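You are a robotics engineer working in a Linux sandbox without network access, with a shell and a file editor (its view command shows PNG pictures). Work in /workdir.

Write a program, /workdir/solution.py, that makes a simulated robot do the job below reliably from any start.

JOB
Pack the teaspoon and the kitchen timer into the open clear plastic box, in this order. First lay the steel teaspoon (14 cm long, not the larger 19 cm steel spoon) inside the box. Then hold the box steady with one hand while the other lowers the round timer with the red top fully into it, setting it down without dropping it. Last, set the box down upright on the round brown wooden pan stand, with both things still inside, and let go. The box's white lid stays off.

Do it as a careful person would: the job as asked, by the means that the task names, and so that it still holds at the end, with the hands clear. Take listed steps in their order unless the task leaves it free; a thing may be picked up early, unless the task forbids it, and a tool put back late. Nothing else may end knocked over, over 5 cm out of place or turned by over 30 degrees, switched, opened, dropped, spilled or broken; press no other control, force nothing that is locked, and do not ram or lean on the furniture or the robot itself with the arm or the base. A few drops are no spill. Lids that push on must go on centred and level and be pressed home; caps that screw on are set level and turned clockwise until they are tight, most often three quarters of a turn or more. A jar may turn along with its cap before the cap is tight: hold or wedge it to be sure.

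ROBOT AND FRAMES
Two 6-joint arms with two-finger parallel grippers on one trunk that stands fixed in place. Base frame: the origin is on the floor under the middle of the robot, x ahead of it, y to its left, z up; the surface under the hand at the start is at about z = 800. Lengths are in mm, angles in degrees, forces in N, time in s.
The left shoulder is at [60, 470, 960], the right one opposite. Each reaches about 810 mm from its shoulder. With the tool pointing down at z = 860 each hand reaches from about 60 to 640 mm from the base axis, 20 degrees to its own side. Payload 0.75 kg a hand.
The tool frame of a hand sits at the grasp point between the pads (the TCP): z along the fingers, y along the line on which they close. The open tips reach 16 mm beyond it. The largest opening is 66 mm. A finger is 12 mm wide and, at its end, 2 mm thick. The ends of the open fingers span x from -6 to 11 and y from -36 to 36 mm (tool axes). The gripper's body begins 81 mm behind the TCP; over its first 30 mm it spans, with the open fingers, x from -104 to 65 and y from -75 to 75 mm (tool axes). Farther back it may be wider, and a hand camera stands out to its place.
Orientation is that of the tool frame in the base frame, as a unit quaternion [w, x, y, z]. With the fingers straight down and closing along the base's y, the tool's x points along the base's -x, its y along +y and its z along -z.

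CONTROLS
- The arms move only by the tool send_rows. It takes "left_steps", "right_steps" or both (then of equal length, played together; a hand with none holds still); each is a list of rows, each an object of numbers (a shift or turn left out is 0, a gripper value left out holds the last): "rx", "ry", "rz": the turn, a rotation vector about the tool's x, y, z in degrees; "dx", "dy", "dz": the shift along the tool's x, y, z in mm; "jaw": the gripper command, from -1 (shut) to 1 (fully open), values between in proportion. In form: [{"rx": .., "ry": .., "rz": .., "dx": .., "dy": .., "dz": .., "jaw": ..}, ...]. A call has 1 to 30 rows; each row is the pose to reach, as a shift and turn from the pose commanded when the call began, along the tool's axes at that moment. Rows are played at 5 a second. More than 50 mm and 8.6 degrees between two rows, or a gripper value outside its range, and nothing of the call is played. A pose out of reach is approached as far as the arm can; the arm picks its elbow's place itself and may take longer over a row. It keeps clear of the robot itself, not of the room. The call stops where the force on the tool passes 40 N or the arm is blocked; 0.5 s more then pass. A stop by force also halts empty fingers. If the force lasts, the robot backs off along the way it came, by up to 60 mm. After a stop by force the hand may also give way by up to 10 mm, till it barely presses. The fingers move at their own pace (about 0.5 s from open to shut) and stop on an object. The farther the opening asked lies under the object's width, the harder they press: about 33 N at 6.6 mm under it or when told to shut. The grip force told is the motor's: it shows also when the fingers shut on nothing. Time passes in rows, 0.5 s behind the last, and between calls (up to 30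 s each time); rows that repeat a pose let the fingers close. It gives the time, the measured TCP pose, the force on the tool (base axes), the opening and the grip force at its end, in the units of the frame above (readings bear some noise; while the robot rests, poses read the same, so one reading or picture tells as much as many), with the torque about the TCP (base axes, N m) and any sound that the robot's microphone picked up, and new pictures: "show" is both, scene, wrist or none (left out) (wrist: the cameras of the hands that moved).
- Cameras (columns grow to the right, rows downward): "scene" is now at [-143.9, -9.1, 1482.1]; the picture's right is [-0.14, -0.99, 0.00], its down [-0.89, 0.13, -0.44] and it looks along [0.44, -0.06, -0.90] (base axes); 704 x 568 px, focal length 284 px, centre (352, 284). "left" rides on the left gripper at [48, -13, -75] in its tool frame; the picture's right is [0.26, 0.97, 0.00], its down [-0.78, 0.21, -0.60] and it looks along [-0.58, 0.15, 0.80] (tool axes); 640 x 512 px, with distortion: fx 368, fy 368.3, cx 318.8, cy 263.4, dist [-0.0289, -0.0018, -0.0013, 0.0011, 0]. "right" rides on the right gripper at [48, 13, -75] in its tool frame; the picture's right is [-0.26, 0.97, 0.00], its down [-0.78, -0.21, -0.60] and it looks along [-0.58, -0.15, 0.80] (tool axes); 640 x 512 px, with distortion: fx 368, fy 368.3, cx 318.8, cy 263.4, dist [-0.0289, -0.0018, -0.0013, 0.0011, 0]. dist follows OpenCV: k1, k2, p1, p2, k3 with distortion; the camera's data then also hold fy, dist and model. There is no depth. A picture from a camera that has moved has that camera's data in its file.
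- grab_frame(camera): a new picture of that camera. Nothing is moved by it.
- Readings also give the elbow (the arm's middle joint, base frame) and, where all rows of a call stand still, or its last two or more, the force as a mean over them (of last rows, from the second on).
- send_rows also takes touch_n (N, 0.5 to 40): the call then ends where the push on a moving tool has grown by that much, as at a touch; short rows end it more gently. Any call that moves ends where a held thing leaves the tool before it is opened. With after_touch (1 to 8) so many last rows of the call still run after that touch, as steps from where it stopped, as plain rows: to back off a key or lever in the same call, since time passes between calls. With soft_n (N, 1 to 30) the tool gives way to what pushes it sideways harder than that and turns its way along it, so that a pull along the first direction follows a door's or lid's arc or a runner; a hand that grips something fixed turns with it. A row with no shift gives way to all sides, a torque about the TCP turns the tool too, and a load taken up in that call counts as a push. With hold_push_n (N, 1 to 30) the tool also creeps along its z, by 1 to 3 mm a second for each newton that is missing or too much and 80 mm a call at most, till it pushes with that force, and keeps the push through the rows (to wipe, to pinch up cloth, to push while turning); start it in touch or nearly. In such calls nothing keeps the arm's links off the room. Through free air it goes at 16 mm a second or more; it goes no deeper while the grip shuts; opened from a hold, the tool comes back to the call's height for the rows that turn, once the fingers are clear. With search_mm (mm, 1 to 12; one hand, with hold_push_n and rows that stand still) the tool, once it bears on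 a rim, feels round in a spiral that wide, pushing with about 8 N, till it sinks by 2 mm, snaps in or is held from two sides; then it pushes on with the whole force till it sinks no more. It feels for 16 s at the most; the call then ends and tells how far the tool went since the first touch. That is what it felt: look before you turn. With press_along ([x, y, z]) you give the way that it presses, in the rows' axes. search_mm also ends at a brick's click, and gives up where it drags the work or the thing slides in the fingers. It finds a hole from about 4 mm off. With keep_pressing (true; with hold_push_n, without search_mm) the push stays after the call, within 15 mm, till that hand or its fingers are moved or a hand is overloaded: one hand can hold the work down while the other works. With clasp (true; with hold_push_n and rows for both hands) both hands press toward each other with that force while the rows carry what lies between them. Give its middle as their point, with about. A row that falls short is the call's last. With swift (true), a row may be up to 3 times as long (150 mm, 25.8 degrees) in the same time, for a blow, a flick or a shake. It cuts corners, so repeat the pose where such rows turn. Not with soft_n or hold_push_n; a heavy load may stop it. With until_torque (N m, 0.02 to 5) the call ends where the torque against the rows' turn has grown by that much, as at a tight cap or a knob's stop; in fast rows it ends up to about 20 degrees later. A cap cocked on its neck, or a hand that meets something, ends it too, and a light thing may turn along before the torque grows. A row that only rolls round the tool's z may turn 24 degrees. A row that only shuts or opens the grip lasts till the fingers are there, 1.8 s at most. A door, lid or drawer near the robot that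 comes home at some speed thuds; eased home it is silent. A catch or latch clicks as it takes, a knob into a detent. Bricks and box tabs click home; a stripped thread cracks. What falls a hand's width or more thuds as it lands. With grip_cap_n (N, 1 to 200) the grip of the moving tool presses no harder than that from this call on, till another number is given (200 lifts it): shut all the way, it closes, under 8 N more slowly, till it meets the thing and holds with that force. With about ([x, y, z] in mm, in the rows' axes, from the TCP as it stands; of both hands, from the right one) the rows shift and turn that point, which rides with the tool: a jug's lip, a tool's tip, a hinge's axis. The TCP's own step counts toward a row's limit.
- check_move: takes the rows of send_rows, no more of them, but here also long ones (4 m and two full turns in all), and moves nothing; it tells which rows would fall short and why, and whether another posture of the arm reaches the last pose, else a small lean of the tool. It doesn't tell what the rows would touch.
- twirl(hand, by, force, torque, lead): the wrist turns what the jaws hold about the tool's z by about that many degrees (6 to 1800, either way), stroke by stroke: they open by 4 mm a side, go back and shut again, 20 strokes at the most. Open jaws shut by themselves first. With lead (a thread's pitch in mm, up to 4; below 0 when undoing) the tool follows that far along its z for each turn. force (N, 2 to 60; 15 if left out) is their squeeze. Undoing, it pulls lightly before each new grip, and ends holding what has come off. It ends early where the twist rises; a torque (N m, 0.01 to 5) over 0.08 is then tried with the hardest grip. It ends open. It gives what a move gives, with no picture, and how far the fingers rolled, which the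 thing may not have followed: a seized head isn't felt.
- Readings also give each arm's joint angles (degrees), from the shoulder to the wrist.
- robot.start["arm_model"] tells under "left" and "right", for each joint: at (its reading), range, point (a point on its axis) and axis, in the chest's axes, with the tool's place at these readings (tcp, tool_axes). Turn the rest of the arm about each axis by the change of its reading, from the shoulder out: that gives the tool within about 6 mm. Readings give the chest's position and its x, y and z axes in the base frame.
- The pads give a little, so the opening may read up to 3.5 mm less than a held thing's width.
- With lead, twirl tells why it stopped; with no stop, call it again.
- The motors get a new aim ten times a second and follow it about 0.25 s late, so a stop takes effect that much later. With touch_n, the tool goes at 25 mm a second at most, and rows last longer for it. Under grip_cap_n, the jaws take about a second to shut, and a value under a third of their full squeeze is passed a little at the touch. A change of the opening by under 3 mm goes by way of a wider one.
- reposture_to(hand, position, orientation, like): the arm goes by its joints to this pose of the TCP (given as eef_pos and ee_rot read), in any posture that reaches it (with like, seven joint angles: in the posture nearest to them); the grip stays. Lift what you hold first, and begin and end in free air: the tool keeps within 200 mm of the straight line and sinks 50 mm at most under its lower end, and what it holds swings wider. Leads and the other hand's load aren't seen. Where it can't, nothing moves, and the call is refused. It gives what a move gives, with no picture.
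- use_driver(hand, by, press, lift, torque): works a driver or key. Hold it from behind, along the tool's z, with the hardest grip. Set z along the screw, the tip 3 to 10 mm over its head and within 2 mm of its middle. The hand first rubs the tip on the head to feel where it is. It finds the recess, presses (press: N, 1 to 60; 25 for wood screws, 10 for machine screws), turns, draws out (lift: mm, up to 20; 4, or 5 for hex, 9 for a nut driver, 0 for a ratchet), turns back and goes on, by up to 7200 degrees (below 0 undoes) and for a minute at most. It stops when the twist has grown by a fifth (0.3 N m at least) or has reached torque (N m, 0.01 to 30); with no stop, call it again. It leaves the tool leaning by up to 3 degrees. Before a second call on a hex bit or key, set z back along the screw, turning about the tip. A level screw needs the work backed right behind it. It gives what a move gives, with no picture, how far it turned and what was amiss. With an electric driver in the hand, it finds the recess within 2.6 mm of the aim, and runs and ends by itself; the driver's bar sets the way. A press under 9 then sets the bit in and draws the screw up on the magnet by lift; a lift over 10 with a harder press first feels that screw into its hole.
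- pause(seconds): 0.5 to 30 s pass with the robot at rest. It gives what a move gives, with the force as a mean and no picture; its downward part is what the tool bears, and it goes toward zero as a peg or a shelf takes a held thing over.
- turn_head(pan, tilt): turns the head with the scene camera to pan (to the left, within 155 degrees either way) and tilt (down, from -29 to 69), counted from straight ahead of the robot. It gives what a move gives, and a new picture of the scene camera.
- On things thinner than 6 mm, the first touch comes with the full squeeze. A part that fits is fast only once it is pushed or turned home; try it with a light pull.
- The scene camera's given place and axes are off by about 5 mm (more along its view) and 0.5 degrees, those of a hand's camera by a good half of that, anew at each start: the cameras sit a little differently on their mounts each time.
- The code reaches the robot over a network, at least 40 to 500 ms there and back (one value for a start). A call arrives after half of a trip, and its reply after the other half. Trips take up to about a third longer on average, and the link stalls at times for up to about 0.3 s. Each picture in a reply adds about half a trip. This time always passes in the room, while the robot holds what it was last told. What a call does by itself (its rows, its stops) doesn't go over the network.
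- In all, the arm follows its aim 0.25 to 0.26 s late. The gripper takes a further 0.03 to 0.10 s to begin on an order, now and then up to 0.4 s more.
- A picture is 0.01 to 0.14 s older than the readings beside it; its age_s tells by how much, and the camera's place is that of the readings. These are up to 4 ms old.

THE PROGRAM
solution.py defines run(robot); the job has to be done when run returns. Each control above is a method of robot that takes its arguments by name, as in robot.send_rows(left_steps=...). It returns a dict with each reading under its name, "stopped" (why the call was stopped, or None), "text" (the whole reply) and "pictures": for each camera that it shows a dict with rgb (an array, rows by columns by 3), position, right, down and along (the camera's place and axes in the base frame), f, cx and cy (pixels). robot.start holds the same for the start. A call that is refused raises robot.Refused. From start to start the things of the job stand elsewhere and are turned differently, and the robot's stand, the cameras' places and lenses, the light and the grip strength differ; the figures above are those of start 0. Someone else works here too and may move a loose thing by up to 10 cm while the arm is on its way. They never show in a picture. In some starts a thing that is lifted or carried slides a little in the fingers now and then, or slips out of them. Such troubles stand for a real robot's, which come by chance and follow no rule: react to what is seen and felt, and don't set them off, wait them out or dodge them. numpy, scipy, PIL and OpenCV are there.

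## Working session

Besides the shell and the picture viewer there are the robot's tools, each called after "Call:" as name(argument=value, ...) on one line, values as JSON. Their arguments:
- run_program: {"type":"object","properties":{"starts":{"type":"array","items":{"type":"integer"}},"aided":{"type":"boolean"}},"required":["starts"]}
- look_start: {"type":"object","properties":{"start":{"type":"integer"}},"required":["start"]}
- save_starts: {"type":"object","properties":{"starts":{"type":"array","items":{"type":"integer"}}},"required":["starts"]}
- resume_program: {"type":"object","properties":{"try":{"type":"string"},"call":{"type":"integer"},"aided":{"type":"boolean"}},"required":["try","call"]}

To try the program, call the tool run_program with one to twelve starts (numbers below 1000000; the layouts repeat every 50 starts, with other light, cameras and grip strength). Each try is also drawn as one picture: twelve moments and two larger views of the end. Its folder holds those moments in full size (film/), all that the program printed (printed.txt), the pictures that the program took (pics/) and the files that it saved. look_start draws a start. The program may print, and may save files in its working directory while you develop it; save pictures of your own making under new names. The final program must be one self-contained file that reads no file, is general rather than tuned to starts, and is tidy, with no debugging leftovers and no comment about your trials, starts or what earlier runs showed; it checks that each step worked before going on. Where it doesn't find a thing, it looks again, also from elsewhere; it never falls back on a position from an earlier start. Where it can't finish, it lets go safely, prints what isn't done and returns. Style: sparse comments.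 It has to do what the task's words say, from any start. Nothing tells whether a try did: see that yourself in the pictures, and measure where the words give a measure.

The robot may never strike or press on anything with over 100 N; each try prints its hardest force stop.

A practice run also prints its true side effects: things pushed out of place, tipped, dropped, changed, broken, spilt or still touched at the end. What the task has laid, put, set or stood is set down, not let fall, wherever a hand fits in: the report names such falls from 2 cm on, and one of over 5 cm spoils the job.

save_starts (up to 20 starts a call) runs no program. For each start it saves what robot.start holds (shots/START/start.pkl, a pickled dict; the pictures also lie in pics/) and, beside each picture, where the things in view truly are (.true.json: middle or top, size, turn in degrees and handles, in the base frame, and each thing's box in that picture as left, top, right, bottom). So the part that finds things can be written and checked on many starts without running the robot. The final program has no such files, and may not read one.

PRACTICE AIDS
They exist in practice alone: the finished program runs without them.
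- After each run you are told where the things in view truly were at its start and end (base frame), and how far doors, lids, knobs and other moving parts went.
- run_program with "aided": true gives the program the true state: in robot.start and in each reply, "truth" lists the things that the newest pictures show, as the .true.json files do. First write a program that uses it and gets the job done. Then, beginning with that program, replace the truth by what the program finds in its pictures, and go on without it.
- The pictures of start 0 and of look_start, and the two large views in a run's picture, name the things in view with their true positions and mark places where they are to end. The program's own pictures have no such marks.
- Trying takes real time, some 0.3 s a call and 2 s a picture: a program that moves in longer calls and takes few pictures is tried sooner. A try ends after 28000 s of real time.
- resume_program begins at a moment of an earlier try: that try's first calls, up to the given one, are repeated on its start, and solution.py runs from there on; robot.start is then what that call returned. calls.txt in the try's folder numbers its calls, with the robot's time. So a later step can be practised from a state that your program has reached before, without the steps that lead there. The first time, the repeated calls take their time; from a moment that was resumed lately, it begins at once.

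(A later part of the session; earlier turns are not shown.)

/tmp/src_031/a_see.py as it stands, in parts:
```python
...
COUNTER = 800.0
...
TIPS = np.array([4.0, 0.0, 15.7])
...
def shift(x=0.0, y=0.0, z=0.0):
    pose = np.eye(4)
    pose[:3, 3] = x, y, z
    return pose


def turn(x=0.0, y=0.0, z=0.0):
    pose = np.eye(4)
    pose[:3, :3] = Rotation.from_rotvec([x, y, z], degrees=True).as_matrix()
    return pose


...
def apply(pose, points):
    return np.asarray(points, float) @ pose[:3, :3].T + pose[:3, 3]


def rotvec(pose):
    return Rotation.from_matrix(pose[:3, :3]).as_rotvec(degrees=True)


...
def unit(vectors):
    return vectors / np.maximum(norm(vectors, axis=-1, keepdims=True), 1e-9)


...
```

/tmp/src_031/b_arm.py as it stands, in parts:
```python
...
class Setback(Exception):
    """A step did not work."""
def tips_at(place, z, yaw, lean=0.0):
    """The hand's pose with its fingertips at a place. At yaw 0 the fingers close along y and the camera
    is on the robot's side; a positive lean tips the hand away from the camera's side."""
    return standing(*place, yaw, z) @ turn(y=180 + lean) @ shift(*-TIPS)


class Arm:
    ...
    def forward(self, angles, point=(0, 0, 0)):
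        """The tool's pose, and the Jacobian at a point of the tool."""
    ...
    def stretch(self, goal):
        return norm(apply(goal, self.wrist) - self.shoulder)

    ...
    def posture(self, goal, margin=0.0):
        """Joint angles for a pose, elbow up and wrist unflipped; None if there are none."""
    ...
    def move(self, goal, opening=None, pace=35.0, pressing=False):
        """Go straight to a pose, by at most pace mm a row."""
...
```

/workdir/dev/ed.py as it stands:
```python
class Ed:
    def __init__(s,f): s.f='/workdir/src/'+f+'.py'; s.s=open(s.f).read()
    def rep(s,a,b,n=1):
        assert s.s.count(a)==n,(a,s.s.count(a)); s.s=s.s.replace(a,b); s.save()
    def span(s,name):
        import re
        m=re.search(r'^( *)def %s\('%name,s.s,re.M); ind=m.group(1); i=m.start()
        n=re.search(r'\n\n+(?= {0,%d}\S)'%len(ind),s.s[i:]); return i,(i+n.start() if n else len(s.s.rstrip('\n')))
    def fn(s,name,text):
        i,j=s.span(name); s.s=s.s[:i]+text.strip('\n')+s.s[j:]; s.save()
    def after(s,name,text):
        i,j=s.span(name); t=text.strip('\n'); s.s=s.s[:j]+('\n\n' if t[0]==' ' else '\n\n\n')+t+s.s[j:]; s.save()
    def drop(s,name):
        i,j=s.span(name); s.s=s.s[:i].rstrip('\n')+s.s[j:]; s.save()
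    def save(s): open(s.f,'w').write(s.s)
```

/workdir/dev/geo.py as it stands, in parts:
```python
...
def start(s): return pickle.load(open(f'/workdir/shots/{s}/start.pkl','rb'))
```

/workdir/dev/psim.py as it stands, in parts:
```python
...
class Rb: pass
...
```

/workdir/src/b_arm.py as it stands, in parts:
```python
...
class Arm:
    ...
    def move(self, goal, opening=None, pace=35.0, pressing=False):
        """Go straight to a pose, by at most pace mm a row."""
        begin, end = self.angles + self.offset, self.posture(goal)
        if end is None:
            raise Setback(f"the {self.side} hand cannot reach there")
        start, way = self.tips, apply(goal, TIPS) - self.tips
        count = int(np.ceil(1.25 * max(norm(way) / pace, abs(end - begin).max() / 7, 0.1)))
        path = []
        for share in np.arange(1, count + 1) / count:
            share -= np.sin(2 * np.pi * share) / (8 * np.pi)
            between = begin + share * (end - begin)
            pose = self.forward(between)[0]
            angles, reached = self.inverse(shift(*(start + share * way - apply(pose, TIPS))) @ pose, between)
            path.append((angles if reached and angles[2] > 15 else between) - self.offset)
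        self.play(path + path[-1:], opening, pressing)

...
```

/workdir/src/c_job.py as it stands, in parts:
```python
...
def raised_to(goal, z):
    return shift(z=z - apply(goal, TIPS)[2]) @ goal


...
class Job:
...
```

Call:
resume_program(try="033_start9048", call=38, aided=true)

```text
start 9048: the program ran to its end; ended at 76 s after 1 calls; force stops 0; side effects: none; picture: runs/035_start9048/film.png
truly, at the start (base frame, mm): teaspoon middle [323.0, 99.0, 807.0], turned 32.0 degrees; food box middle [374.0, -31.0, 830.0], turned -10.0 degrees; kitchen timer middle [331.0, -150.0, 817.0], turned 39.0 degrees; wooden pan stand middle [360.0, 288.0, 807.0], turned 112.0 degrees; dial middle [331.0, -150.0, 848.0], turned to 0.0 degrees (shut 0.0, open 355.0); banana slice middle [546.0, -32.0, 818.0], turned -41.0 degrees; banana slice middle [546.0, -31.0, 809.0], turned -35.0 degrees; banana slice middle [542.0, 13.0, 818.0], turned -84.0 degrees; spoilt banana slice middle [584.0, -60.0, 809.0], turned 96.0 degrees; banana slice middle [577.0, -7.0, 816.0], turned -34.0 degrees; banana slice middle [552.0, 47.0, 818.0], turned 30.0 degrees; banana slice middle [573.0, -5.0, 808.0], turned -27.0 degrees; mango cube middle [604.0, -37.0, 825.0], turned -153.0 degrees; mango cube middle [604.0, -39.0, 812.0], turned -151.0 degrees; mango cube middle [608.0, -10.0, 826.0], turned 87.0 degrees; round cake mould middle [595.0, -235.0, 829.0], turned -90.0 degrees
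truly, at the end (base frame, mm): teaspoon middle [374.0, -35.0, 811.0], turned 160.0 degrees; food box middle [376.0, -33.0, 830.0], turned -10.0 degrees; kitchen timer middle [331.0, -150.0, 817.0], turned 39.0 degrees; wooden pan stand middle [360.0, 288.0, 807.0], turned 112.0 degrees; dial middle [331.0, -150.0, 848.0], turned to 0.0 degrees (shut 0.0, open 355.0); banana slice middle [546.0, -32.0, 818.0], turned -41.0 degrees; banana slice middle [546.0, -31.0, 809.0], turned -35.0 degrees; banana slice middle [542.0, 13.0, 818.0], turned -84.0 degrees; banana slice middle [543.0, 11.0, 809.0], turned -76.0 degrees; spoilt banana slice middle [584.0, -60.0, 809.0], turned 96.0 degrees; mango cube middle [604.0, -37.0, 825.0], turned -153.0 degrees; mango cube middle [604.0, -39.0, 812.0], turned -151.0 degrees; kiwi slice middle [593.0, 42.0, 813.0], turned 170.0 degrees; steel plate of cut fruit middle [605.0, 5.0, 809.0], turned -90.0 degrees; mango cube middle [631.0, -59.0, 813.0], turned -120.0 degrees; mango cube middle [632.0, -59.0, 827.0], turned -113.0 degrees
truly, parts that move: dial turns from 0 (shut) to 355 (open) degrees: 0 at the start, 0 to 0 on the way, 0 at the end
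[60.5 57.6 41.5 -6.  76.1 35.4] [371. -40. 809.]
0 584.9 True
40 590.5 True
70 596.5 False
78 598.3 False
88 600.7 False
95 602.5 False
```

```bash
cd /workdir/dev; export OMP_NUM_THREADS=1; python3 - <<'EOF'
from ed import Ed
e=Ed('b_arm')
e.after('choose','''
    def nearest_posture(self, goal):
        """Joint angles for a pose, tipped or twisted a little about the fingertips where the reach runs out."""
        tips = apply(goal, TIPS)
        across = np.cross((0, 0, 1), unit((self.shoulder - tips) * (1, 1, 0)))
        for tip, twist in product(range(10), (0, -3, 3)):
            angles = self.posture(shift(*tips) @ turn(*(tip * across + (0, 0, twist))) @ shift(*-tips) @ goal)
            if angles is not None:
                return angles
        raise Setback(f"the {self.side} hand cannot reach there")
''')
e.rep('''        begin, end = self.angles + self.offset, self.posture(goal)
        if end is None:
            raise Setback(f"the {self.side} hand cannot reach there")
''','''        begin, end = self.angles + self.offset, self.nearest_posture(goal)
''')
EOF
cd ..; cat > dev/twith.py <<'EOF'
"""every low pose that posture() admits (plus tracking error) must allow a straight withdrawal"""
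import sys; sys.path.insert(0,'/workdir/dev')
from psim import *
rng=np.random.default_rng(0); bad=0; N=0; worst=0; tipm=0; spin=0
for n in (0,3,48):
    r=Rb(); r.start=geo.start(n); j=Job(r)
    for a in j.arms:
        rec=[]; a.play=lambda path,*k: rec.append(path)
        k=0
        while k<400:
            g=tips_at((rng.uniform(220,540),rng.uniform(-400,400)),rng.uniform(800,850),rng.uniform(-180,180),rng.choice((0,14,-14,30,-30,-22)))
            if k%2 and a.stretch(g)<575: continue
            q=a.posture(g)
            if q is None: continue
            k+=1; N+=1; a.angles=q+rng.normal(0,.5,6); t0=a.tips
            try: a.move(raised_to(a.pose,COUNTER+95),pace=14)
            except Setback: bad+=1; print('stuck',a.side,q.round(),round(a.stretch(g))); continue
            P=np.array([apply(a.forward(x)[0],TIPS) for x in rec[-1]]); dev=norm(P[:,:2]-t0[:2],axis=1).max(); worst=max(worst,dev)
            d=abs(rec[-1][-1]-a.angles).max()
            if d>60: spin+=1; print('spin',a.side,q.round(),rec[-1][-1].round())
            tipm=max(tipm,norm(rotvec(a.forward(rec[-1][-1])[0]@inv(a.pose))))
print(N,'stuck',bad,'spin',spin,'worst sideways',round(worst,1),'most tip',round(tipm,1))
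EOF
python3 dev/twith.py | tail -25
```

```text
2400 stuck 0 spin 0 worst sideways 0.0 most tip 5.0
```

```bash
cd /workdir; cat src/a_see.py src/b_arm.py src/c_job.py > solution.py; md5sum solution.py; awk 'length>120' solution.py | wc -l; diff dev/solution_031.py solution.py
```

```text
165a73c4852c4f0e8a14a6c8304da78f  solution.py
0
626a627,636
>     def nearest_posture(self, goal):
>         """Joint angles for a pose, tipped or twisted a little about the fingertips where the reach runs out."""
>         tips = apply(goal, TIPS)
>         across = np.cross((0, 0, 1), unit((self.shoulder - tips) * (1, 1, 0)))
>         for tip, twist in product(range(10), (0, -3, 3)):
>             angles = self.posture(shift(*tips) @ turn(*(tip * across + (0, 0, twist))) @ shift(*-tips) @ goal)
>             if angles is not None:
>                 return angles
>         raise Setback(f"the {self.side} hand cannot reach there")
> 
629,631c639
<         begin, end = self.angles + self.offset, self.posture(goal)
<         if end is None:
<             raise Setback(f"the {self.side} hand cannot reach there")
---
>         begin, end = self.angles + self.offset, self.nearest_posture(goal)
1154c1162
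<     def box_moves(self):
---
>     def box_moves(self, tight=False):
1157c1165,1167
<         goals = [standing(*place, yaw) for place in grid(self.edge + np.arange(70, 220, 15), range(-105, 106, 15))
---
>         step, margin = (8, 28) if tight else (15, 38)
>         gaps = {SPOON: 32, TIMER: 15, STAND: 9 if tight else 15}
>         goals = [standing(*place, yaw) for place in grid(self.edge + np.arange(70, 220, step), range(-105, 106, step))
1166c1176
<             if any(gap_to_box(goal, points) < (32 if shape is SPOON else 15) for shape, points in obstacles.items()):
---
>             if any(gap_to_box(goal, points) < gaps[shape] for shape, points in obstacles.items()):
1169c1179
<             if min(way) < min(15, way[0] - 1) or not self.ready_for_timer(goal, 38):
---
>             if min(way) < min(15, way[0] - 1) or not self.ready_for_timer(goal, margin):
1171c1181
<             if SPOON not in self.packed and not self.spoon_plan(goal, 36):
---
>             if SPOON not in self.packed and not self.spoon_plan(goal, margin - 2):
1194d1203
<         move = next(self.box_moves(), None)
1195a1205,1207
>         move = next(self.box_moves(), None)
>         if not move and distance[STAND] < 170:  # it crowds the middle and has to stay there
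>             move = next(self.box_moves(tight=True), None)
```

Call:
run_program(starts=[9048,9098,9000,9001,9002,9003,9004,9005,9006,9007,9008,9009])

```text
start 9048: the program ran to its end; ended at 260 s after 130 calls; force stops 0; side effects: none; picture: runs/036_start9048/film.png
truly, at the start (base frame, mm): teaspoon middle [323.0, 99.0, 807.0], turned 32.0 degrees; food box middle [374.0, -31.0, 830.0], turned -10.0 degrees; kitchen timer middle [331.0, -150.0, 817.0], turned 39.0 degrees; wooden pan stand middle [360.0, 288.0, 807.0], turned 112.0 degrees; dial middle [331.0, -150.0, 848.0], turned to 0.0 degrees (shut 0.0, open 355.0); banana slice middle [546.0, -32.0, 818.0], turned -41.0 degrees; banana slice middle [546.0, -31.0, 809.0], turned -35.0 degrees; banana slice middle [542.0, 13.0, 818.0], turned -84.0 degrees; spoilt banana slice middle [584.0, -60.0, 809.0], turned 96.0 degrees; banana slice middle [577.0, -7.0, 816.0], turned -34.0 degrees; banana slice middle [552.0, 47.0, 818.0], turned 30.0 degrees; banana slice middle [573.0, -5.0, 808.0], turned -27.0 degrees; mango cube middle [604.0, -37.0, 825.0], turned -153.0 degrees; mango cube middle [604.0, -39.0, 812.0], turned -151.0 degrees; mango cube middle [608.0, -10.0, 826.0], turned 87.0 degrees; round cake mould middle [595.0, -235.0, 829.0], turned -90.0 degrees
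truly, at the end (base frame, mm): teaspoon middle [362.0, 288.0, 824.0], turned 81.0 degrees; food box middle [355.0, 288.0, 843.0], turned -94.0 degrees; kitchen timer middle [353.0, 263.0, 841.0], turned 41.0 degrees; wooden pan stand middle [360.0, 288.0, 806.0], turned 112.0 degrees; dial middle [346.0, 259.0, 870.0], turned to 0.4 degrees (shut 0.0, open 355.0); lid middle [350.0, 499.0, 813.0], turned -90.0 degrees; green grape middle [532.0, 243.0, 812.0], turned -24.0 degrees; orange segment middle [554.0, 261.0, 811.0], turned 95.0 degrees; black grape middle [537.0, 220.0, 812.0], turned -111.0 degrees; left burner knob middle [529.0, -547.0, 856.0], turned to 0.0 degrees (shut 0.0, open 140.0); green grape middle [590.0, 309.0, 812.0], turned -23.0 degrees; apple wedge middle [585.0, 275.0, 813.0], turned -82.0 degrees; green grape middle [549.0, 198.0, 812.0], turned 82.0 degrees; orange segment middle [565.0, 213.0, 812.0], turned 141.0 degrees; green grape middle [589.0, 228.0, 812.0], turned -51.0 degrees; black grape middle [566.0, 182.0, 812.0], turned 69.0 degrees
truly, parts that move: dial turns from 0 (shut) to 355 (open) degrees: 0 at the start, 0 to 0.4 on the way, 0.4 at the end; left burner knob turns from 0 (shut) to 140 (open) degrees: 0 at the start, 0 to 0 on the way, 0 at the end; top drawer slides from 0 (shut) to 665 (open) mm: 0 at the start, 0 to 0 on the way, 0 at the end
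Setback: the teaspoon is not where it was.
The box stands on the pan stand with the teaspoon and the timer in it.

start 9098: the program ran to its end; ended at 200 s after 119 calls; force stops 0; side effects: none; picture: runs/036_start9098/film.png
truly, at the start (base frame, mm): teaspoon middle [323.0, 99.0, 807.0], turned 32.0 degrees; food box middle [374.0, -31.0, 830.0], turned -10.0 degrees; kitchen timer middle [331.0, -150.0, 817.0], turned 39.0 degrees; wooden pan stand middle [360.0, 288.0, 807.0], turned 112.0 degrees; dial middle [331.0, -150.0, 848.0], turned to 0.0 degrees (shut 0.0, open 355.0); green grape middle [532.0, 243.0, 812.0], turned -24.0 degrees; black grape middle [537.0, 220.0, 812.0], turned -111.0 degrees; green grape middle [549.0, 198.0, 812.0], turned 82.0 degrees; banana slice middle [546.0, -32.0, 818.0], turned -41.0 degrees; orange segment middle [554.0, 262.0, 811.0], turned 95.0 degrees; orange segment middle [565.0, 213.0, 812.0], turned 141.0 degrees; black grape middle [566.0, 182.0, 812.0], turned 69.0 degrees; banana slice middle [546.0, -31.0, 809.0], turned -35.0 degrees; banana slice middle [542.0, 13.0, 818.0], turned -84.0 degrees; banana slice middle [543.0, 11.0, 809.0], turned -76.0 degrees; green grape middle [589.0, 228.0, 812.0], turned -51.0 degrees
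truly, at the end (base frame, mm): teaspoon middle [356.0, 288.0, 824.0], turned 75.0 degrees; food box middle [357.0, 287.0, 843.0], turned -95.0 degrees; kitchen timer middle [358.0, 262.0, 841.0], turned 40.0 degrees; wooden pan stand middle [360.0, 288.0, 806.0], turned 112.0 degrees; dial middle [361.0, 256.0, 870.0], turned to -0.0 degrees (shut 0.0, open 355.0); lid middle [350.0, 499.0, 813.0], turned -90.0 degrees; green grape middle [532.0, 243.0, 812.0], turned -24.0 degrees; orange segment middle [554.0, 262.0, 811.0], turned 95.0 degrees; black grape middle [537.0, 220.0, 812.0], turned -111.0 degrees; left burner knob middle [529.0, -547.0, 856.0], turned to 0.0 degrees (shut 0.0, open 140.0); green grape middle [590.0, 309.0, 812.0], turned -23.0 degrees; green grape middle [549.0, 198.0, 812.0], turned 82.0 degrees; apple wedge middle [584.0, 276.0, 813.0], turned -82.0 degrees; orange segment middle [565.0, 213.0, 812.0], turned 141.0 degrees; green grape middle [589.0, 228.0, 812.0], turned -51.0 degrees; black grape middle [566.0, 182.0, 812.0], turned 69.0 degrees
truly, parts that move: dial turns from 0 (shut) to 355 (open) degrees: 0 at the start, 0 to 0.1 on the way, -0 at the end; left burner knob turns from 0 (shut) to 140 (open) degrees: 0 at the start, 0 to 0 on the way, 0 at the end; top drawer slides from 0 (shut) to 665 (open) mm: 0 at the start, 0 to 0 on the way, 0 at the end
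The box stands on the pan stand with the teaspoon and the timer in it.

start 9000: the program ran to its end; ended at 207 s after 130 calls; force stops 0; side effects: none; picture: runs/036_start9000/film.png
truly, at the start (base frame, mm): teaspoon middle [378.0, 26.0, 807.0], turned 12.0 degrees; food box middle [333.0, -111.0, 830.0], turned -39.0 degrees; kitchen timer middle [445.0, -331.0, 817.0], turned 25.0 degrees; wooden pan stand middle [299.0, 251.0, 807.0], turned -108.0 degrees; black grape middle [537.0, 170.0, 812.0], turned -111.0 degrees; green grape middle [532.0, 193.0, 812.0], turned -24.0 degrees; green grape middle [549.0, 148.0, 812.0], turned 82.0 degrees; black grape middle [566.0, 132.0, 812.0], turned 69.0 degrees; banana slice middle [552.0, -3.0, 818.0], turned 30.0 degrees; orange segment middle [565.0, 163.0, 812.0], turned 141.0 degrees; banana slice middle [542.0, -37.0, 818.0], turned -84.0 degrees; banana slice middle [552.0, -4.0, 809.0], turned 21.0 degrees; orange segment middle [554.0, 211.0, 811.0], turned 95.0 degrees; green grape middle [589.0, 178.0, 812.0], turned -51.0 degrees; orange segment middle [606.0, 136.0, 811.0], turned 41.0 degrees; banana slice middle [546.0, -82.0, 818.0], turned -41.0 degrees
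truly, at the end (base frame, mm): teaspoon middle [296.0, 256.0, 824.0], turned 76.0 degrees; food box middle [299.0, 255.0, 843.0], turned -97.0 degrees; kitchen timer middle [299.0, 233.0, 841.0], turned 20.0 degrees; wooden pan stand middle [299.0, 251.0, 806.0], turned -108.0 degrees; dial middle [302.0, 227.0, 871.0], turned to 0.5 degrees (shut 0.0, open 355.0); lid middle [350.0, 449.0, 813.0], turned -90.0 degrees; green grape middle [532.0, 193.0, 812.0], turned -24.0 degrees; orange segment middle [554.0, 211.0, 811.0], turned 95.0 degrees; round cake mould middle [595.0, -285.0, 829.0], turned -90.0 degrees; black grape middle [537.0, 170.0, 812.0], turned -111.0 degrees; apple wedge middle [585.0, 225.0, 813.0], turned -82.0 degrees; orange segment middle [565.0, 163.0, 812.0], turned 141.0 degrees; kitchen scale middle [620.0, 470.0, 809.0], turned -90.0 degrees; steel plate of wedges and grapes middle [605.0, 190.0, 809.0], turned -90.0 degrees; apple wedge middle [629.0, 222.0, 812.0], turned -74.0 degrees; banana slice middle [546.0, -82.0, 818.0], turned -41.0 degrees
truly, parts that move: kitchen scale tare button slides from 0 (shut) to 2 (open) mm: -0 at the start, -0 to -0 on the way, -0 at the end; dial turns from 0 (shut) to 355 (open) degrees: 0 at the start, 0 to 0.7 on the way, 0.5 at the end; left burner knob turns from 0 (shut) to 140 (open) degrees: 0 at the start, 0 to 0 on the way, 0 at the end; top drawer slides from 0 (shut) to 665 (open) mm: 0 at the start, 0 to 0 on the way, 0 at the end
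The box stands on the pan stand with the teaspoon and the timer in it.

start 9001: the program ran to its end; ended at 230 s after 128 calls; force stops 0; side effects: none; picture: runs/036_start9001/film.png
truly, at the start (base frame, mm): teaspoon middle [360.0, 107.0, 807.0], turned 177.0 degrees; food box middle [368.0, 11.0, 830.0], turned 170.0 degrees; kitchen timer middle [421.0, -163.0, 817.0], turned 165.0 degrees; wooden pan stand middle [340.0, 301.0, 807.0], turned 43.0 degrees; dial middle [421.0, -163.0, 848.0], turned to 0.0 degrees (shut 0.0, open 355.0); banana slice middle [546.0, 18.0, 818.0], turned -41.0 degrees; banana slice middle [542.0, 63.0, 818.0], turned -84.0 degrees; banana slice middle [552.0, 97.0, 818.0], turned 30.0 degrees; banana slice middle [546.0, 19.0, 809.0], turned -35.0 degrees; banana slice middle [552.0, 97.0, 809.0], turned 21.0 degrees; banana slice middle [543.0, 61.0, 809.0], turned -76.0 degrees; black grape middle [537.0, 270.0, 812.0], turned -111.0 degrees; green grape middle [549.0, 248.0, 812.0], turned 82.0 degrees; spoilt banana slice middle [584.0, -10.0, 809.0], turned 96.0 degrees; green grape middle [532.0, 293.0, 812.0], turned -24.0 degrees; black grape middle [566.0, 232.0, 812.0], turned 69.0 degrees
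truly, at the end (base frame, mm): teaspoon middle [331.0, 301.0, 824.0], turned 75.0 degrees; food box middle [334.0, 299.0, 843.0], turned 86.0 degrees; kitchen timer middle [335.0, 275.0, 840.0], turned 168.0 degrees; wooden pan stand middle [340.0, 301.0, 806.0], turned 43.0 degrees; dial middle [338.0, 268.0, 870.0], turned to 0.0 degrees (shut 0.0, open 355.0); lid middle [350.0, 549.0, 813.0], turned -90.0 degrees; left burner knob middle [529.0, -497.0, 856.0], turned to 0.0 degrees (shut 0.0, open 140.0); orange segment middle [554.0, 312.0, 811.0], turned 95.0 degrees; green grape middle [549.0, 248.0, 812.0], turned 82.0 degrees; orange segment middle [565.0, 263.0, 812.0], turned 141.0 degrees; apple wedge middle [584.0, 326.0, 813.0], turned -82.0 degrees; green grape middle [589.0, 278.0, 812.0], turned -51.0 degrees; steel plate of wedges and grapes middle [605.0, 290.0, 809.0], turned -90.0 degrees; orange segment middle [606.0, 236.0, 811.0], turned 41.0 degrees; apple wedge middle [629.0, 323.0, 812.0], turned -74.0 degrees; round cake mould middle [595.0, -185.0, 829.0], turned -90.0 degrees
truly, parts that move: dial turns from 0 (shut) to 355 (open) degrees: 0 at the start, 0 to 0.1 on the way, 0 at the end; left burner knob turns from 0 (shut) to 140 (open) degrees: 0 at the start, 0 to 0 on the way, 0 at the end; top drawer slides from 0 (shut) to 665 (open) mm: 0 at the start, 0 to 0 on the way, 0 at the end
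Setback: the box is not where it was.
The box stands on the pan stand with the teaspoon and the timer in it.

start 9002: the program ran to its end; ended at 218 s after 124 calls; force stops 0; side effects: none; picture: runs/036_start9002/film.png
truly, at the start (base frame, mm): teaspoon middle [337.0, 105.0, 807.0], turned -175.0 degrees; food box middle [378.0, -103.0, 830.0], turned 170.0 degrees; kitchen timer middle [350.0, -303.0, 817.0], turned -92.0 degrees; wooden pan stand middle [331.0, 301.0, 807.0], turned 158.0 degrees; dial middle [350.0, -303.0, 848.0], turned to 0.0 degrees (shut 0.0, open 355.0); banana slice middle [542.0, 13.0, 818.0], turned -84.0 degrees; banana slice middle [552.0, 47.0, 818.0], turned 30.0 degrees; banana slice middle [543.0, 11.0, 809.0], turned -76.0 degrees; banana slice middle [552.0, 47.0, 809.0], turned 21.0 degrees; banana slice middle [546.0, -32.0, 818.0], turned -41.0 degrees; banana slice middle [546.0, -31.0, 809.0], turned -35.0 degrees; black grape middle [537.0, 220.0, 812.0], turned -111.0 degrees; green grape middle [549.0, 198.0, 812.0], turned 82.0 degrees; banana slice middle [577.0, -7.0, 816.0], turned -34.0 degrees; banana slice middle [573.0, -5.0, 808.0], turned -27.0 degrees; green grape middle [532.0, 243.0, 812.0], turned -24.0 degrees
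truly, at the end (base frame, mm): teaspoon middle [321.0, 304.0, 824.0], turned 72.0 degrees; food box middle [322.0, 303.0, 843.0], turned 82.0 degrees; kitchen timer middle [322.0, 278.0, 841.0], turned -90.0 degrees; wooden pan stand middle [331.0, 301.0, 806.0], turned 158.0 degrees; dial middle [325.0, 272.0, 870.0], turned to -0.0 degrees (shut 0.0, open 355.0); lid middle [350.0, 499.0, 813.0], turned -90.0 degrees; orange segment middle [554.0, 262.0, 811.0], turned 95.0 degrees; left burner knob middle [529.0, -547.0, 856.0], turned to 0.0 degrees (shut 0.0, open 140.0); apple wedge middle [584.0, 276.0, 813.0], turned -82.0 degrees; orange segment middle [565.0, 213.0, 812.0], turned 141.0 degrees; round cake mould middle [595.0, -235.0, 829.0], turned -90.0 degrees; steel plate of wedges and grapes middle [605.0, 240.0, 809.0], turned -90.0 degrees; apple wedge middle [629.0, 273.0, 812.0], turned -74.0 degrees; orange segment middle [606.0, 186.0, 811.0], turned 41.0 degrees; apple wedge middle [630.0, 215.0, 814.0], turned 163.0 degrees; kitchen scale middle [620.0, 520.0, 809.0], turned -90.0 degrees
truly, parts that move: dial turns from 0 (shut) to 355 (open) degrees: 0 at the start, 0 to 0.1 on the way, -0 at the end; left burner knob turns from 0 (shut) to 140 (open) degrees: 0 at the start, 0 to 0 on the way, 0 at the end; top drawer slides from 0 (shut) to 665 (open) mm: 0 at the start, 0 to 0 on the way, 0 at the end
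The box stands on the pan stand with the teaspoon and the timer in it.

start 9003: the program ran to its end; ended at 146 s after 99 calls; force stops 0; side effects: none; picture: runs/036_start9003/film.png
truly, at the start (base frame, mm): teaspoon middle [325.0, 156.0, 807.0], turned 159.0 degrees; food box middle [322.0, -42.0, 830.0], turned -97.0 degrees; kitchen timer middle [428.0, -169.0, 817.0], turned 106.0 degrees; wooden pan stand middle [373.0, 286.0, 807.0], turned 5.0 degrees; dial middle [428.0, -169.0, 848.0], turned to 0.0 degrees (shut 0.0, open 355.0); banana slice middle [592.0, 63.0, 818.0], turned -84.0 degrees; banana slice middle [602.0, 97.0, 818.0], turned 30.0 degrees; black grape middle [587.0, 270.0, 812.0], turned -111.0 degrees; banana slice middle [602.0, 97.0, 809.0], turned 21.0 degrees; green grape middle [599.0, 248.0, 812.0], turned 82.0 degrees; banana slice middle [593.0, 61.0, 809.0], turned -76.0 degrees; green grape middle [582.0, 293.0, 812.0], turned -24.0 degrees; banana slice middle [596.0, 18.0, 818.0], turned -41.0 degrees; black grape middle [616.0, 232.0, 812.0], turned 69.0 degrees; banana slice middle [596.0, 19.0, 809.0], turned -35.0 degrees; orange segment middle [615.0, 263.0, 812.0], turned 141.0 degrees
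truly, at the end (base frame, mm): teaspoon middle [371.0, 286.0, 824.0], turned 71.0 degrees; food box middle [374.0, 285.0, 843.0], turned -99.0 degrees; kitchen timer middle [373.0, 262.0, 841.0], turned 107.0 degrees; wooden pan stand middle [373.0, 286.0, 806.0], turned 5.0 degrees; dial middle [376.0, 255.0, 870.0], turned to 0.0 degrees (shut 0.0, open 355.0); lid middle [400.0, 549.0, 813.0], turned -90.0 degrees; left burner knob middle [579.0, -497.0, 856.0], turned to 0.0 degrees (shut 0.0, open 140.0); green grape middle [582.0, 293.0, 812.0], turned -24.0 degrees; black grape middle [587.0, 270.0, 812.0], turned -111.0 degrees; orange segment middle [604.0, 312.0, 811.0], turned 95.0 degrees; green grape middle [599.0, 248.0, 812.0], turned 82.0 degrees; orange segment middle [615.0, 263.0, 812.0], turned 141.0 degrees; apple wedge middle [634.0, 326.0, 813.0], turned -82.0 degrees; black grape middle [616.0, 232.0, 812.0], turned 69.0 degrees; green grape middle [640.0, 359.0, 812.0], turned -23.0 degrees; green grape middle [639.0, 278.0, 812.0], turned -51.0 degrees
truly, parts that move: dial turns from 0 (shut) to 355 (open) degrees: 0 at the start, 0 to 0 on the way, 0 at the end; left burner knob turns from 0 (shut) to 140 (open) degrees: 0 at the start, 0 to 0 on the way, 0 at the end; top drawer slides from 0 (shut) to 665 (open) mm: 0 at the start, 0 to 0 on the way, 0 at the end
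The box stands on the pan stand with the teaspoon and the timer in it.

start 9004: the program ran to its end; ended at 226 s after 134 calls; force stops 0; side effects: none; picture: runs/036_start9004/film.png
truly, at the start (base frame, mm): teaspoon middle [415.0, 167.0, 807.0], turned 178.0 degrees; food box middle [326.0, 7.0, 830.0], turned -139.0 degrees; kitchen timer middle [440.0, -248.0, 817.0], turned 23.0 degrees; wooden pan stand middle [332.0, 300.0, 807.0], turned -156.0 degrees; dial middle [440.0, -248.0, 848.0], turned to 0.0 degrees (shut 0.0, open 355.0); banana slice middle [546.0, 18.0, 818.0], turned -41.0 degrees; banana slice middle [546.0, 19.0, 809.0], turned -35.0 degrees; round cake mould middle [595.0, -185.0, 829.0], turned -90.0 degrees; banana slice middle [542.0, 63.0, 818.0], turned -84.0 degrees; spoilt banana slice middle [584.0, -10.0, 809.0], turned 96.0 degrees; banana slice middle [543.0, 61.0, 809.0], turned -76.0 degrees; banana slice middle [577.0, 43.0, 816.0], turned -34.0 degrees; mango cube middle [604.0, 13.0, 825.0], turned -153.0 degrees; banana slice middle [573.0, 45.0, 808.0], turned -27.0 degrees; mango cube middle [604.0, 11.0, 812.0], turned -151.0 degrees; banana slice middle [552.0, 97.0, 818.0], turned 30.0 degrees
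truly, at the end (base frame, mm): teaspoon middle [324.0, 299.0, 824.0], turned 74.0 degrees; food box middle [326.0, 297.0, 843.0], turned -94.0 degrees; kitchen timer middle [327.0, 274.0, 841.0], turned 25.0 degrees; wooden pan stand middle [332.0, 300.0, 806.0], turned -156.0 degrees; dial middle [331.0, 267.0, 870.0], turned to -0.0 degrees (shut 0.0, open 355.0); lid middle [350.0, 549.0, 813.0], turned -90.0 degrees; left burner knob middle [529.0, -497.0, 856.0], turned to 0.0 degrees (shut 0.0, open 140.0); orange segment middle [554.0, 311.0, 811.0], turned 95.0 degrees; orange segment middle [565.0, 263.0, 812.0], turned 141.0 degrees; apple wedge middle [585.0, 325.0, 813.0], turned -82.0 degrees; steel plate of wedges and grapes middle [605.0, 290.0, 809.0], turned -90.0 degrees; round cake mould middle [595.0, -185.0, 829.0], turned -90.0 degrees; orange segment middle [606.0, 236.0, 811.0], turned 41.0 degrees; apple wedge middle [629.0, 322.0, 812.0], turned -74.0 degrees; apple wedge middle [630.0, 265.0, 814.0], turned 163.0 degrees; steel saucepan middle [647.0, -494.0, 970.0], turned 175.0 degrees
truly, parts that move: dial turns from 0 (shut) to 355 (open) degrees: 0 at the start, 0 to 0 on the way, -0 at the end; left burner knob turns from 0 (shut) to 140 (open) degrees: 0 at the start, 0 to 0 on the way, 0 at the end; top drawer slides from 0 (shut) to 665 (open) mm: 0 at the start, 0 to 0 on the way, 0 at the end
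Setback: the teaspoon is not where it was.
The box stands on the pan stand with the teaspoon and the timer in it.

start 9005: the program ran to its end; ended at 204 s after 131 calls; force stops 0; side effects: none; picture: runs/036_start9005/film.png
truly, at the start (base frame, mm): teaspoon middle [370.0, 100.0, 807.0], turned 0.0 degrees; food box middle [343.0, -63.0, 830.0], turned 41.0 degrees; kitchen timer middle [274.0, -224.0, 817.0], turned -55.0 degrees; wooden pan stand middle [392.0, 262.0, 807.0], turned -162.0 degrees; dial middle [274.0, -224.0, 848.0], turned to 0.0 degrees (shut 0.0, open 355.0); black grape middle [537.0, 170.0, 812.0], turned -111.0 degrees; green grape middle [532.0, 193.0, 812.0], turned -24.0 degrees; banana slice middle [546.0, -82.0, 818.0], turned -41.0 degrees; green grape middle [549.0, 148.0, 812.0], turned 82.0 degrees; black grape middle [566.0, 132.0, 812.0], turned 69.0 degrees; round cake mould middle [595.0, -285.0, 829.0], turned -90.0 degrees; orange segment middle [565.0, 163.0, 812.0], turned 141.0 degrees; banana slice middle [542.0, -37.0, 818.0], turned -84.0 degrees; orange segment middle [554.0, 211.0, 811.0], turned 95.0 degrees; spoilt banana slice middle [584.0, -110.0, 809.0], turned 96.0 degrees; banana slice middle [552.0, -3.0, 818.0], turned 30.0 degrees
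truly, at the end (base frame, mm): teaspoon middle [390.0, 256.0, 824.0], turned 75.0 degrees; food box middle [390.0, 254.0, 843.0], turned 85.0 degrees; kitchen timer middle [392.0, 231.0, 841.0], turned -53.0 degrees; wooden pan stand middle [392.0, 262.0, 806.0], turned -162.0 degrees; dial middle [395.0, 225.0, 871.0], turned to -0.0 degrees (shut 0.0, open 355.0); lid middle [350.0, 449.0, 813.0], turned -90.0 degrees; green grape middle [532.0, 193.0, 812.0], turned -24.0 degrees; orange segment middle [554.0, 211.0, 811.0], turned 95.0 degrees; round cake mould middle [595.0, -285.0, 829.0], turned -90.0 degrees; black grape middle [537.0, 170.0, 812.0], turned -111.0 degrees; green grape middle [590.0, 259.0, 812.0], turned -23.0 degrees; apple wedge middle [585.0, 225.0, 813.0], turned -82.0 degrees; green grape middle [549.0, 148.0, 812.0], turned 82.0 degrees; orange segment middle [565.0, 163.0, 812.0], turned 141.0 degrees; black grape middle [623.0, 257.0, 812.0], turned -6.0 degrees; green grape middle [589.0, 178.0, 812.0], turned -51.0 degrees
truly, parts that move: dial turns from 0 (shut) to 355 (open) degrees: 0 at the start, 0 to 0.1 on the way, -0 at the end; left burner knob turns from 0 (shut) to 140 (open) degrees: 0 at the start, 0 to 0 on the way, 0 at the end; top drawer slides from 0 (shut) to 665 (open) mm: 0 at the start, 0 to 0 on the way, 0 at the end
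Setback: the box is not where it was.
The box stands on the pan stand with the teaspoon and the timer in it.

start 9006: the program ran to its end; ended at 187 s after 123 calls; force stops 0; side effects: none; picture: runs/036_start9006/film.png
truly, at the start (base frame, mm): teaspoon middle [320.0, 155.0, 807.0], turned 176.0 degrees; food box middle [398.0, 51.0, 830.0], turned -11.0 degrees; kitchen timer middle [341.0, -146.0, 817.0], turned -168.0 degrees; wooden pan stand middle [291.0, 280.0, 807.0], turned 17.0 degrees; dial middle [341.0, -146.0, 848.0], turned to 0.0 degrees (shut 0.0, open 355.0); banana slice middle [546.0, 18.0, 818.0], turned -41.0 degrees; banana slice middle [546.0, 19.0, 809.0], turned -35.0 degrees; banana slice middle [542.0, 63.0, 818.0], turned -84.0 degrees; banana slice middle [543.0, 61.0, 809.0], turned -76.0 degrees; banana slice middle [552.0, 97.0, 818.0], turned 30.0 degrees; banana slice middle [577.0, 43.0, 816.0], turned -34.0 degrees; spoilt banana slice middle [584.0, -10.0, 809.0], turned 96.0 degrees; banana slice middle [573.0, 45.0, 808.0], turned -27.0 degrees; banana slice middle [552.0, 97.0, 809.0], turned 21.0 degrees; mango cube middle [604.0, 13.0, 825.0], turned -153.0 degrees; black grape middle [537.0, 270.0, 812.0], turned -111.0 degrees
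truly, at the end (base frame, mm): teaspoon middle [289.0, 279.0, 824.0], turned 74.0 degrees; food box middle [290.0, 278.0, 843.0], turned -94.0 degrees; kitchen timer middle [291.0, 255.0, 841.0], turned -171.0 degrees; wooden pan stand middle [291.0, 280.0, 806.0], turned 16.0 degrees; dial middle [295.0, 248.0, 870.0], turned to -0.0 degrees (shut 0.0, open 355.0); lid middle [350.0, 549.0, 813.0], turned -90.0 degrees; left burner knob middle [529.0, -497.0, 856.0], turned to 0.0 degrees (shut 0.0, open 140.0); black grape middle [537.0, 270.0, 812.0], turned -111.0 degrees; orange segment middle [554.0, 312.0, 811.0], turned 95.0 degrees; green grape middle [549.0, 248.0, 812.0], turned 82.0 degrees; orange segment middle [565.0, 263.0, 812.0], turned 141.0 degrees; apple wedge middle [584.0, 326.0, 813.0], turned -82.0 degrees; steel plate of wedges and grapes middle [605.0, 290.0, 809.0], turned -90.0 degrees; round cake mould middle [595.0, -185.0, 829.0], turned -90.0 degrees; orange segment middle [606.0, 236.0, 811.0], turned 41.0 degrees; apple wedge middle [629.0, 323.0, 812.0], turned -74.0 degrees
truly, parts that move: dial turns from 0 (shut) to 355 (open) degrees: 0 at the start, 0 to 0.2 on the way, -0 at the end; left burner knob turns from 0 (shut) to 140 (open) degrees: 0 at the start, 0 to 0 on the way, 0 at the end; top drawer slides from 0 (shut) to 665 (open) mm: 0 at the start, 0 to 0 on the way, 0 at the end
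Setback: the box is not where it was.
The box stands on the pan stand with the teaspoon and the timer in it.

start 9007: the program ran to its end; ended at 191 s after 122 calls; force stops 0; side effects: none; picture: runs/036_start9007/film.png
truly, at the start (base frame, mm): teaspoon middle [470.0, 97.0, 807.0], turned 87.0 degrees; food box middle [382.0, -133.0, 830.0], turned -119.0 degrees; kitchen timer middle [354.0, -279.0, 817.0], turned 177.0 degrees; wooden pan stand middle [338.0, 310.0, 807.0], turned 70.0 degrees; dial middle [354.0, -279.0, 848.0], turned to 0.0 degrees (shut 0.0, open 355.0); banana slice middle [542.0, 13.0, 818.0], turned -84.0 degrees; banana slice middle [552.0, 47.0, 818.0], turned 30.0 degrees; banana slice middle [546.0, -32.0, 818.0], turned -41.0 degrees; banana slice middle [552.0, 46.0, 809.0], turned 21.0 degrees; banana slice middle [543.0, 11.0, 809.0], turned -76.0 degrees; black grape middle [537.0, 220.0, 812.0], turned -111.0 degrees; banana slice middle [546.0, -31.0, 809.0], turned -35.0 degrees; green grape middle [549.0, 198.0, 812.0], turned 82.0 degrees; green grape middle [532.0, 243.0, 812.0], turned -24.0 degrees; round cake mould middle [595.0, -235.0, 829.0], turned -90.0 degrees; black grape middle [566.0, 182.0, 812.0], turned 69.0 degrees
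truly, at the end (base frame, mm): teaspoon middle [337.0, 305.0, 824.0], turned 72.0 degrees; food box middle [338.0, 303.0, 843.0], turned -96.0 degrees; kitchen timer middle [339.0, 281.0, 841.0], turned 175.0 degrees; wooden pan stand middle [338.0, 310.0, 806.0], turned 70.0 degrees; dial middle [342.0, 274.0, 871.0], turned to -0.0 degrees (shut 0.0, open 355.0); lid middle [350.0, 499.0, 813.0], turned -90.0 degrees; green grape middle [532.0, 243.0, 812.0], turned -24.0 degrees; orange segment middle [554.0, 261.0, 811.0], turned 95.0 degrees; black grape middle [537.0, 220.0, 812.0], turned -111.0 degrees; left burner knob middle [529.0, -547.0, 856.0], turned to 0.0 degrees (shut 0.0, open 140.0); green grape middle [590.0, 309.0, 812.0], turned -23.0 degrees; green grape middle [549.0, 198.0, 812.0], turned 82.0 degrees; apple wedge middle [585.0, 275.0, 813.0], turned -82.0 degrees; orange segment middle [565.0, 213.0, 812.0], turned 141.0 degrees; green grape middle [589.0, 228.0, 812.0], turned -51.0 degrees; round cake mould middle [595.0, -235.0, 829.0], turned -90.0 degrees
truly, parts that move: dial turns from 0 (shut) to 355 (open) degrees: 0 at the start, 0 to 0.2 on the way, -0 at the end; kitchen scale tare button slides from 0 (shut) to 2 (open) mm: -0 at the start, -0 to -0 on the way, -0 at the end; left burner knob turns from 0 (shut) to 140 (open) degrees: 0 at the start, 0 to 0 on the way, 0 at the end; top drawer slides from 0 (shut) to 665 (open) mm: 0 at the start, 0 to 0 on the way, 0 at the end
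The box stands on the pan stand with the teaspoon and the timer in it.

start 9008: the program ran to its end; ended at 216 s after 130 calls; force stops 0; side effects: none; picture: runs/036_start9008/film.png
truly, at the start (base frame, mm): teaspoon middle [420.0, 90.0, 807.0], turned 0.0 degrees; food box middle [391.0, -39.0, 830.0], turned -120.0 degrees; kitchen timer middle [314.0, -268.0, 817.0], turned -148.0 degrees; wooden pan stand middle [384.0, 238.0, 807.0], turned 157.0 degrees; dial middle [314.0, -268.0, 848.0], turned to 0.0 degrees (shut 0.0, open 355.0); black grape middle [587.0, 220.0, 812.0], turned -111.0 degrees; green grape middle [582.0, 243.0, 812.0], turned -24.0 degrees; green grape middle [599.0, 198.0, 812.0], turned 82.0 degrees; banana slice middle [602.0, 47.0, 818.0], turned 30.0 degrees; banana slice middle [592.0, 13.0, 818.0], turned -84.0 degrees; banana slice middle [596.0, -32.0, 818.0], turned -41.0 degrees; black grape middle [616.0, 182.0, 812.0], turned 69.0 degrees; banana slice middle [602.0, 47.0, 809.0], turned 21.0 degrees; banana slice middle [596.0, -31.0, 809.0], turned -35.0 degrees; banana slice middle [593.0, 11.0, 809.0], turned -76.0 degrees; orange segment middle [615.0, 213.0, 812.0], turned 141.0 degrees
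truly, at the end (base frame, mm): teaspoon middle [379.0, 239.0, 824.0], turned 73.0 degrees; food box middle [378.0, 238.0, 843.0], turned -97.0 degrees; kitchen timer middle [377.0, 208.0, 840.0], turned -149.0 degrees; wooden pan stand middle [384.0, 238.0, 806.0], turned 157.0 degrees; dial middle [380.0, 202.0, 870.0], turned to 0.0 degrees (shut 0.0, open 355.0); lid middle [400.0, 499.0, 813.0], turned -90.0 degrees; green grape middle [582.0, 243.0, 812.0], turned -24.0 degrees; orange segment middle [604.0, 262.0, 811.0], turned 95.0 degrees; left burner knob middle [579.0, -547.0, 856.0], turned to 0.0 degrees (shut 0.0, open 140.0); green grape middle [599.0, 198.0, 812.0], turned 82.0 degrees; apple wedge middle [634.0, 276.0, 813.0], turned -82.0 degrees; orange segment middle [615.0, 213.0, 812.0], turned 141.0 degrees; black grape middle [616.0, 182.0, 812.0], turned 69.0 degrees; round cake mould middle [645.0, -235.0, 829.0], turned -90.0 degrees; steel plate of wedges and grapes middle [655.0, 240.0, 809.0], turned -90.0 degrees; apple wedge middle [679.0, 273.0, 812.0], turned -74.0 degrees
truly, parts that move: dial turns from 0 (shut) to 355 (open) degrees: 0 at the start, 0 to 0.1 on the way, 0 at the end; kitchen scale tare button slides from 0 (shut) to 2 (open) mm: -0 at the start, -0 to -0 on the way, -0 at the end; left burner knob turns from 0 (shut) to 140 (open) degrees: 0 at the start, 0 to 0 on the way, 0 at the end; top drawer slides from 0 (shut) to 665 (open) mm: 0 at the start, 0 to 0 on the way, 0 at the end
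The box stands on the pan stand with the teaspoon and the timer in it.

start 9009: the program ran to its end; ended at 200 s after 123 calls; force stops 0; side effects: none; picture: runs/036_start9009/film.png
truly, at the start (base frame, mm): teaspoon middle [426.0, 36.0, 807.0], turned 88.0 degrees; food box middle [306.0, -14.0, 830.0], turned 167.0 degrees; kitchen timer middle [410.0, -290.0, 817.0], turned 8.0 degrees; wooden pan stand middle [355.0, 227.0, 807.0], turned 73.0 degrees; dial middle [410.0, -290.0, 848.0], turned to 0.0 degrees (shut 0.0, open 355.0); banana slice middle [542.0, 13.0, 818.0], turned -84.0 degrees; banana slice middle [552.0, 47.0, 818.0], turned 30.0 degrees; banana slice middle [552.0, 47.0, 809.0], turned 21.0 degrees; banana slice middle [543.0, 11.0, 809.0], turned -76.0 degrees; black grape middle [537.0, 220.0, 812.0], turned -111.0 degrees; green grape middle [549.0, 198.0, 812.0], turned 82.0 degrees; green grape middle [532.0, 243.0, 812.0], turned -24.0 degrees; banana slice middle [546.0, -32.0, 818.0], turned -41.0 degrees; black grape middle [566.0, 182.0, 812.0], turned 69.0 degrees; banana slice middle [546.0, -31.0, 809.0], turned -35.0 degrees; orange segment middle [565.0, 213.0, 812.0], turned 141.0 degrees
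truly, at the end (base frame, mm): teaspoon middle [355.0, 227.0, 824.0], turned 75.0 degrees; food box middle [356.0, 226.0, 843.0], turned 86.0 degrees; kitchen timer middle [357.0, 202.0, 841.0], turned 8.0 degrees; wooden pan stand middle [355.0, 227.0, 806.0], turned 73.0 degrees; dial middle [360.0, 196.0, 870.0], turned to 0.0 degrees (shut 0.0, open 355.0); lid middle [350.0, 499.0, 813.0], turned -90.0 degrees; green grape middle [532.0, 243.0, 812.0], turned -24.0 degrees; left burner knob middle [529.0, -547.0, 856.0], turned to 0.0 degrees (shut 0.0, open 140.0); black grape middle [537.0, 220.0, 812.0], turned -111.0 degrees; orange segment middle [554.0, 262.0, 811.0], turned 95.0 degrees; green grape middle [590.0, 309.0, 812.0], turned -23.0 degrees; green grape middle [549.0, 198.0, 812.0], turned 82.0 degrees; apple wedge middle [584.0, 276.0, 813.0], turned -82.0 degrees; round cake mould middle [595.0, -235.0, 829.0], turned -90.0 degrees; orange segment middle [565.0, 213.0, 812.0], turned 141.0 degrees; green grape middle [589.0, 228.0, 812.0], turned -51.0 degrees
truly, parts that move: dial turns from 0 (shut) to 355 (open) degrees: 0 at the start, 0 to 0.2 on the way, 0 at the end; left burner knob turns from 0 (shut) to 140 (open) degrees: 0 at the start, 0 to 0 on the way, 0 at the end; top drawer slides from 0 (shut) to 665 (open) mm: 0 at the start, 0 to 0 on the way, 0 at the end
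The box stands on the pan stand with the teaspoon and the timer in it.
```

```bash
cd /workdir; cp solution.py dev/solution_036.py; rm -rf /tmp/src_036; cp -r src /tmp/src_036; ls runs/036_start9048/film; cat > dev/ends.py <<'EOF'
"""montage of the last head picture of each try, cropped round the timer: python3 dev/ends.py RUN"""
import sys,glob,cv2,numpy as np
T=[]
for d in sorted(glob.glob('/workdir/runs/%s_start*'%sys.argv[1])):
    im=cv2.imread(sorted(glob.glob(d+'/pics/*_scene.png'))[-1]); f=cv2.GaussianBlur(im.astype(np.float32),(0,0),3)
    r=(f[...,2]-.5*f[...,0]-.5*f[...,1]); r[:200]=0; r[360:]=0; r[:,:130]=0; r[:,420:]=0
    y,x=np.unravel_index(r.argmax(),r.shape); c=im[y-45:y+45,x-70:x+50]
    c=cv2.resize((255*(c/255)**.7).astype(np.uint8),None,fx=2.5,fy=2.5,interpolation=cv2.INTER_CUBIC); cv2.putText(c,d.split('start')[1],(4,16),0,.5,(0,255,255),1); T.append(c)
while len(T)%4: T.append(0*T[0])
cv2.imwrite('/workdir/pics/ends_%s.png'%sys.argv[1],np.vstack([np.hstack(T[i:i+4]) for i in range(0,len(T),4)]))
EOF
python3 dev/ends.py 036
```

```text
00_0s.png
01_16s.png
02_40s.png
03_61s.png
04_79s.png
05_102s.png
06_124s.png
07_150s.png
08_169s.png
09_203s.png
10_243s.png
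11_260s.png
```

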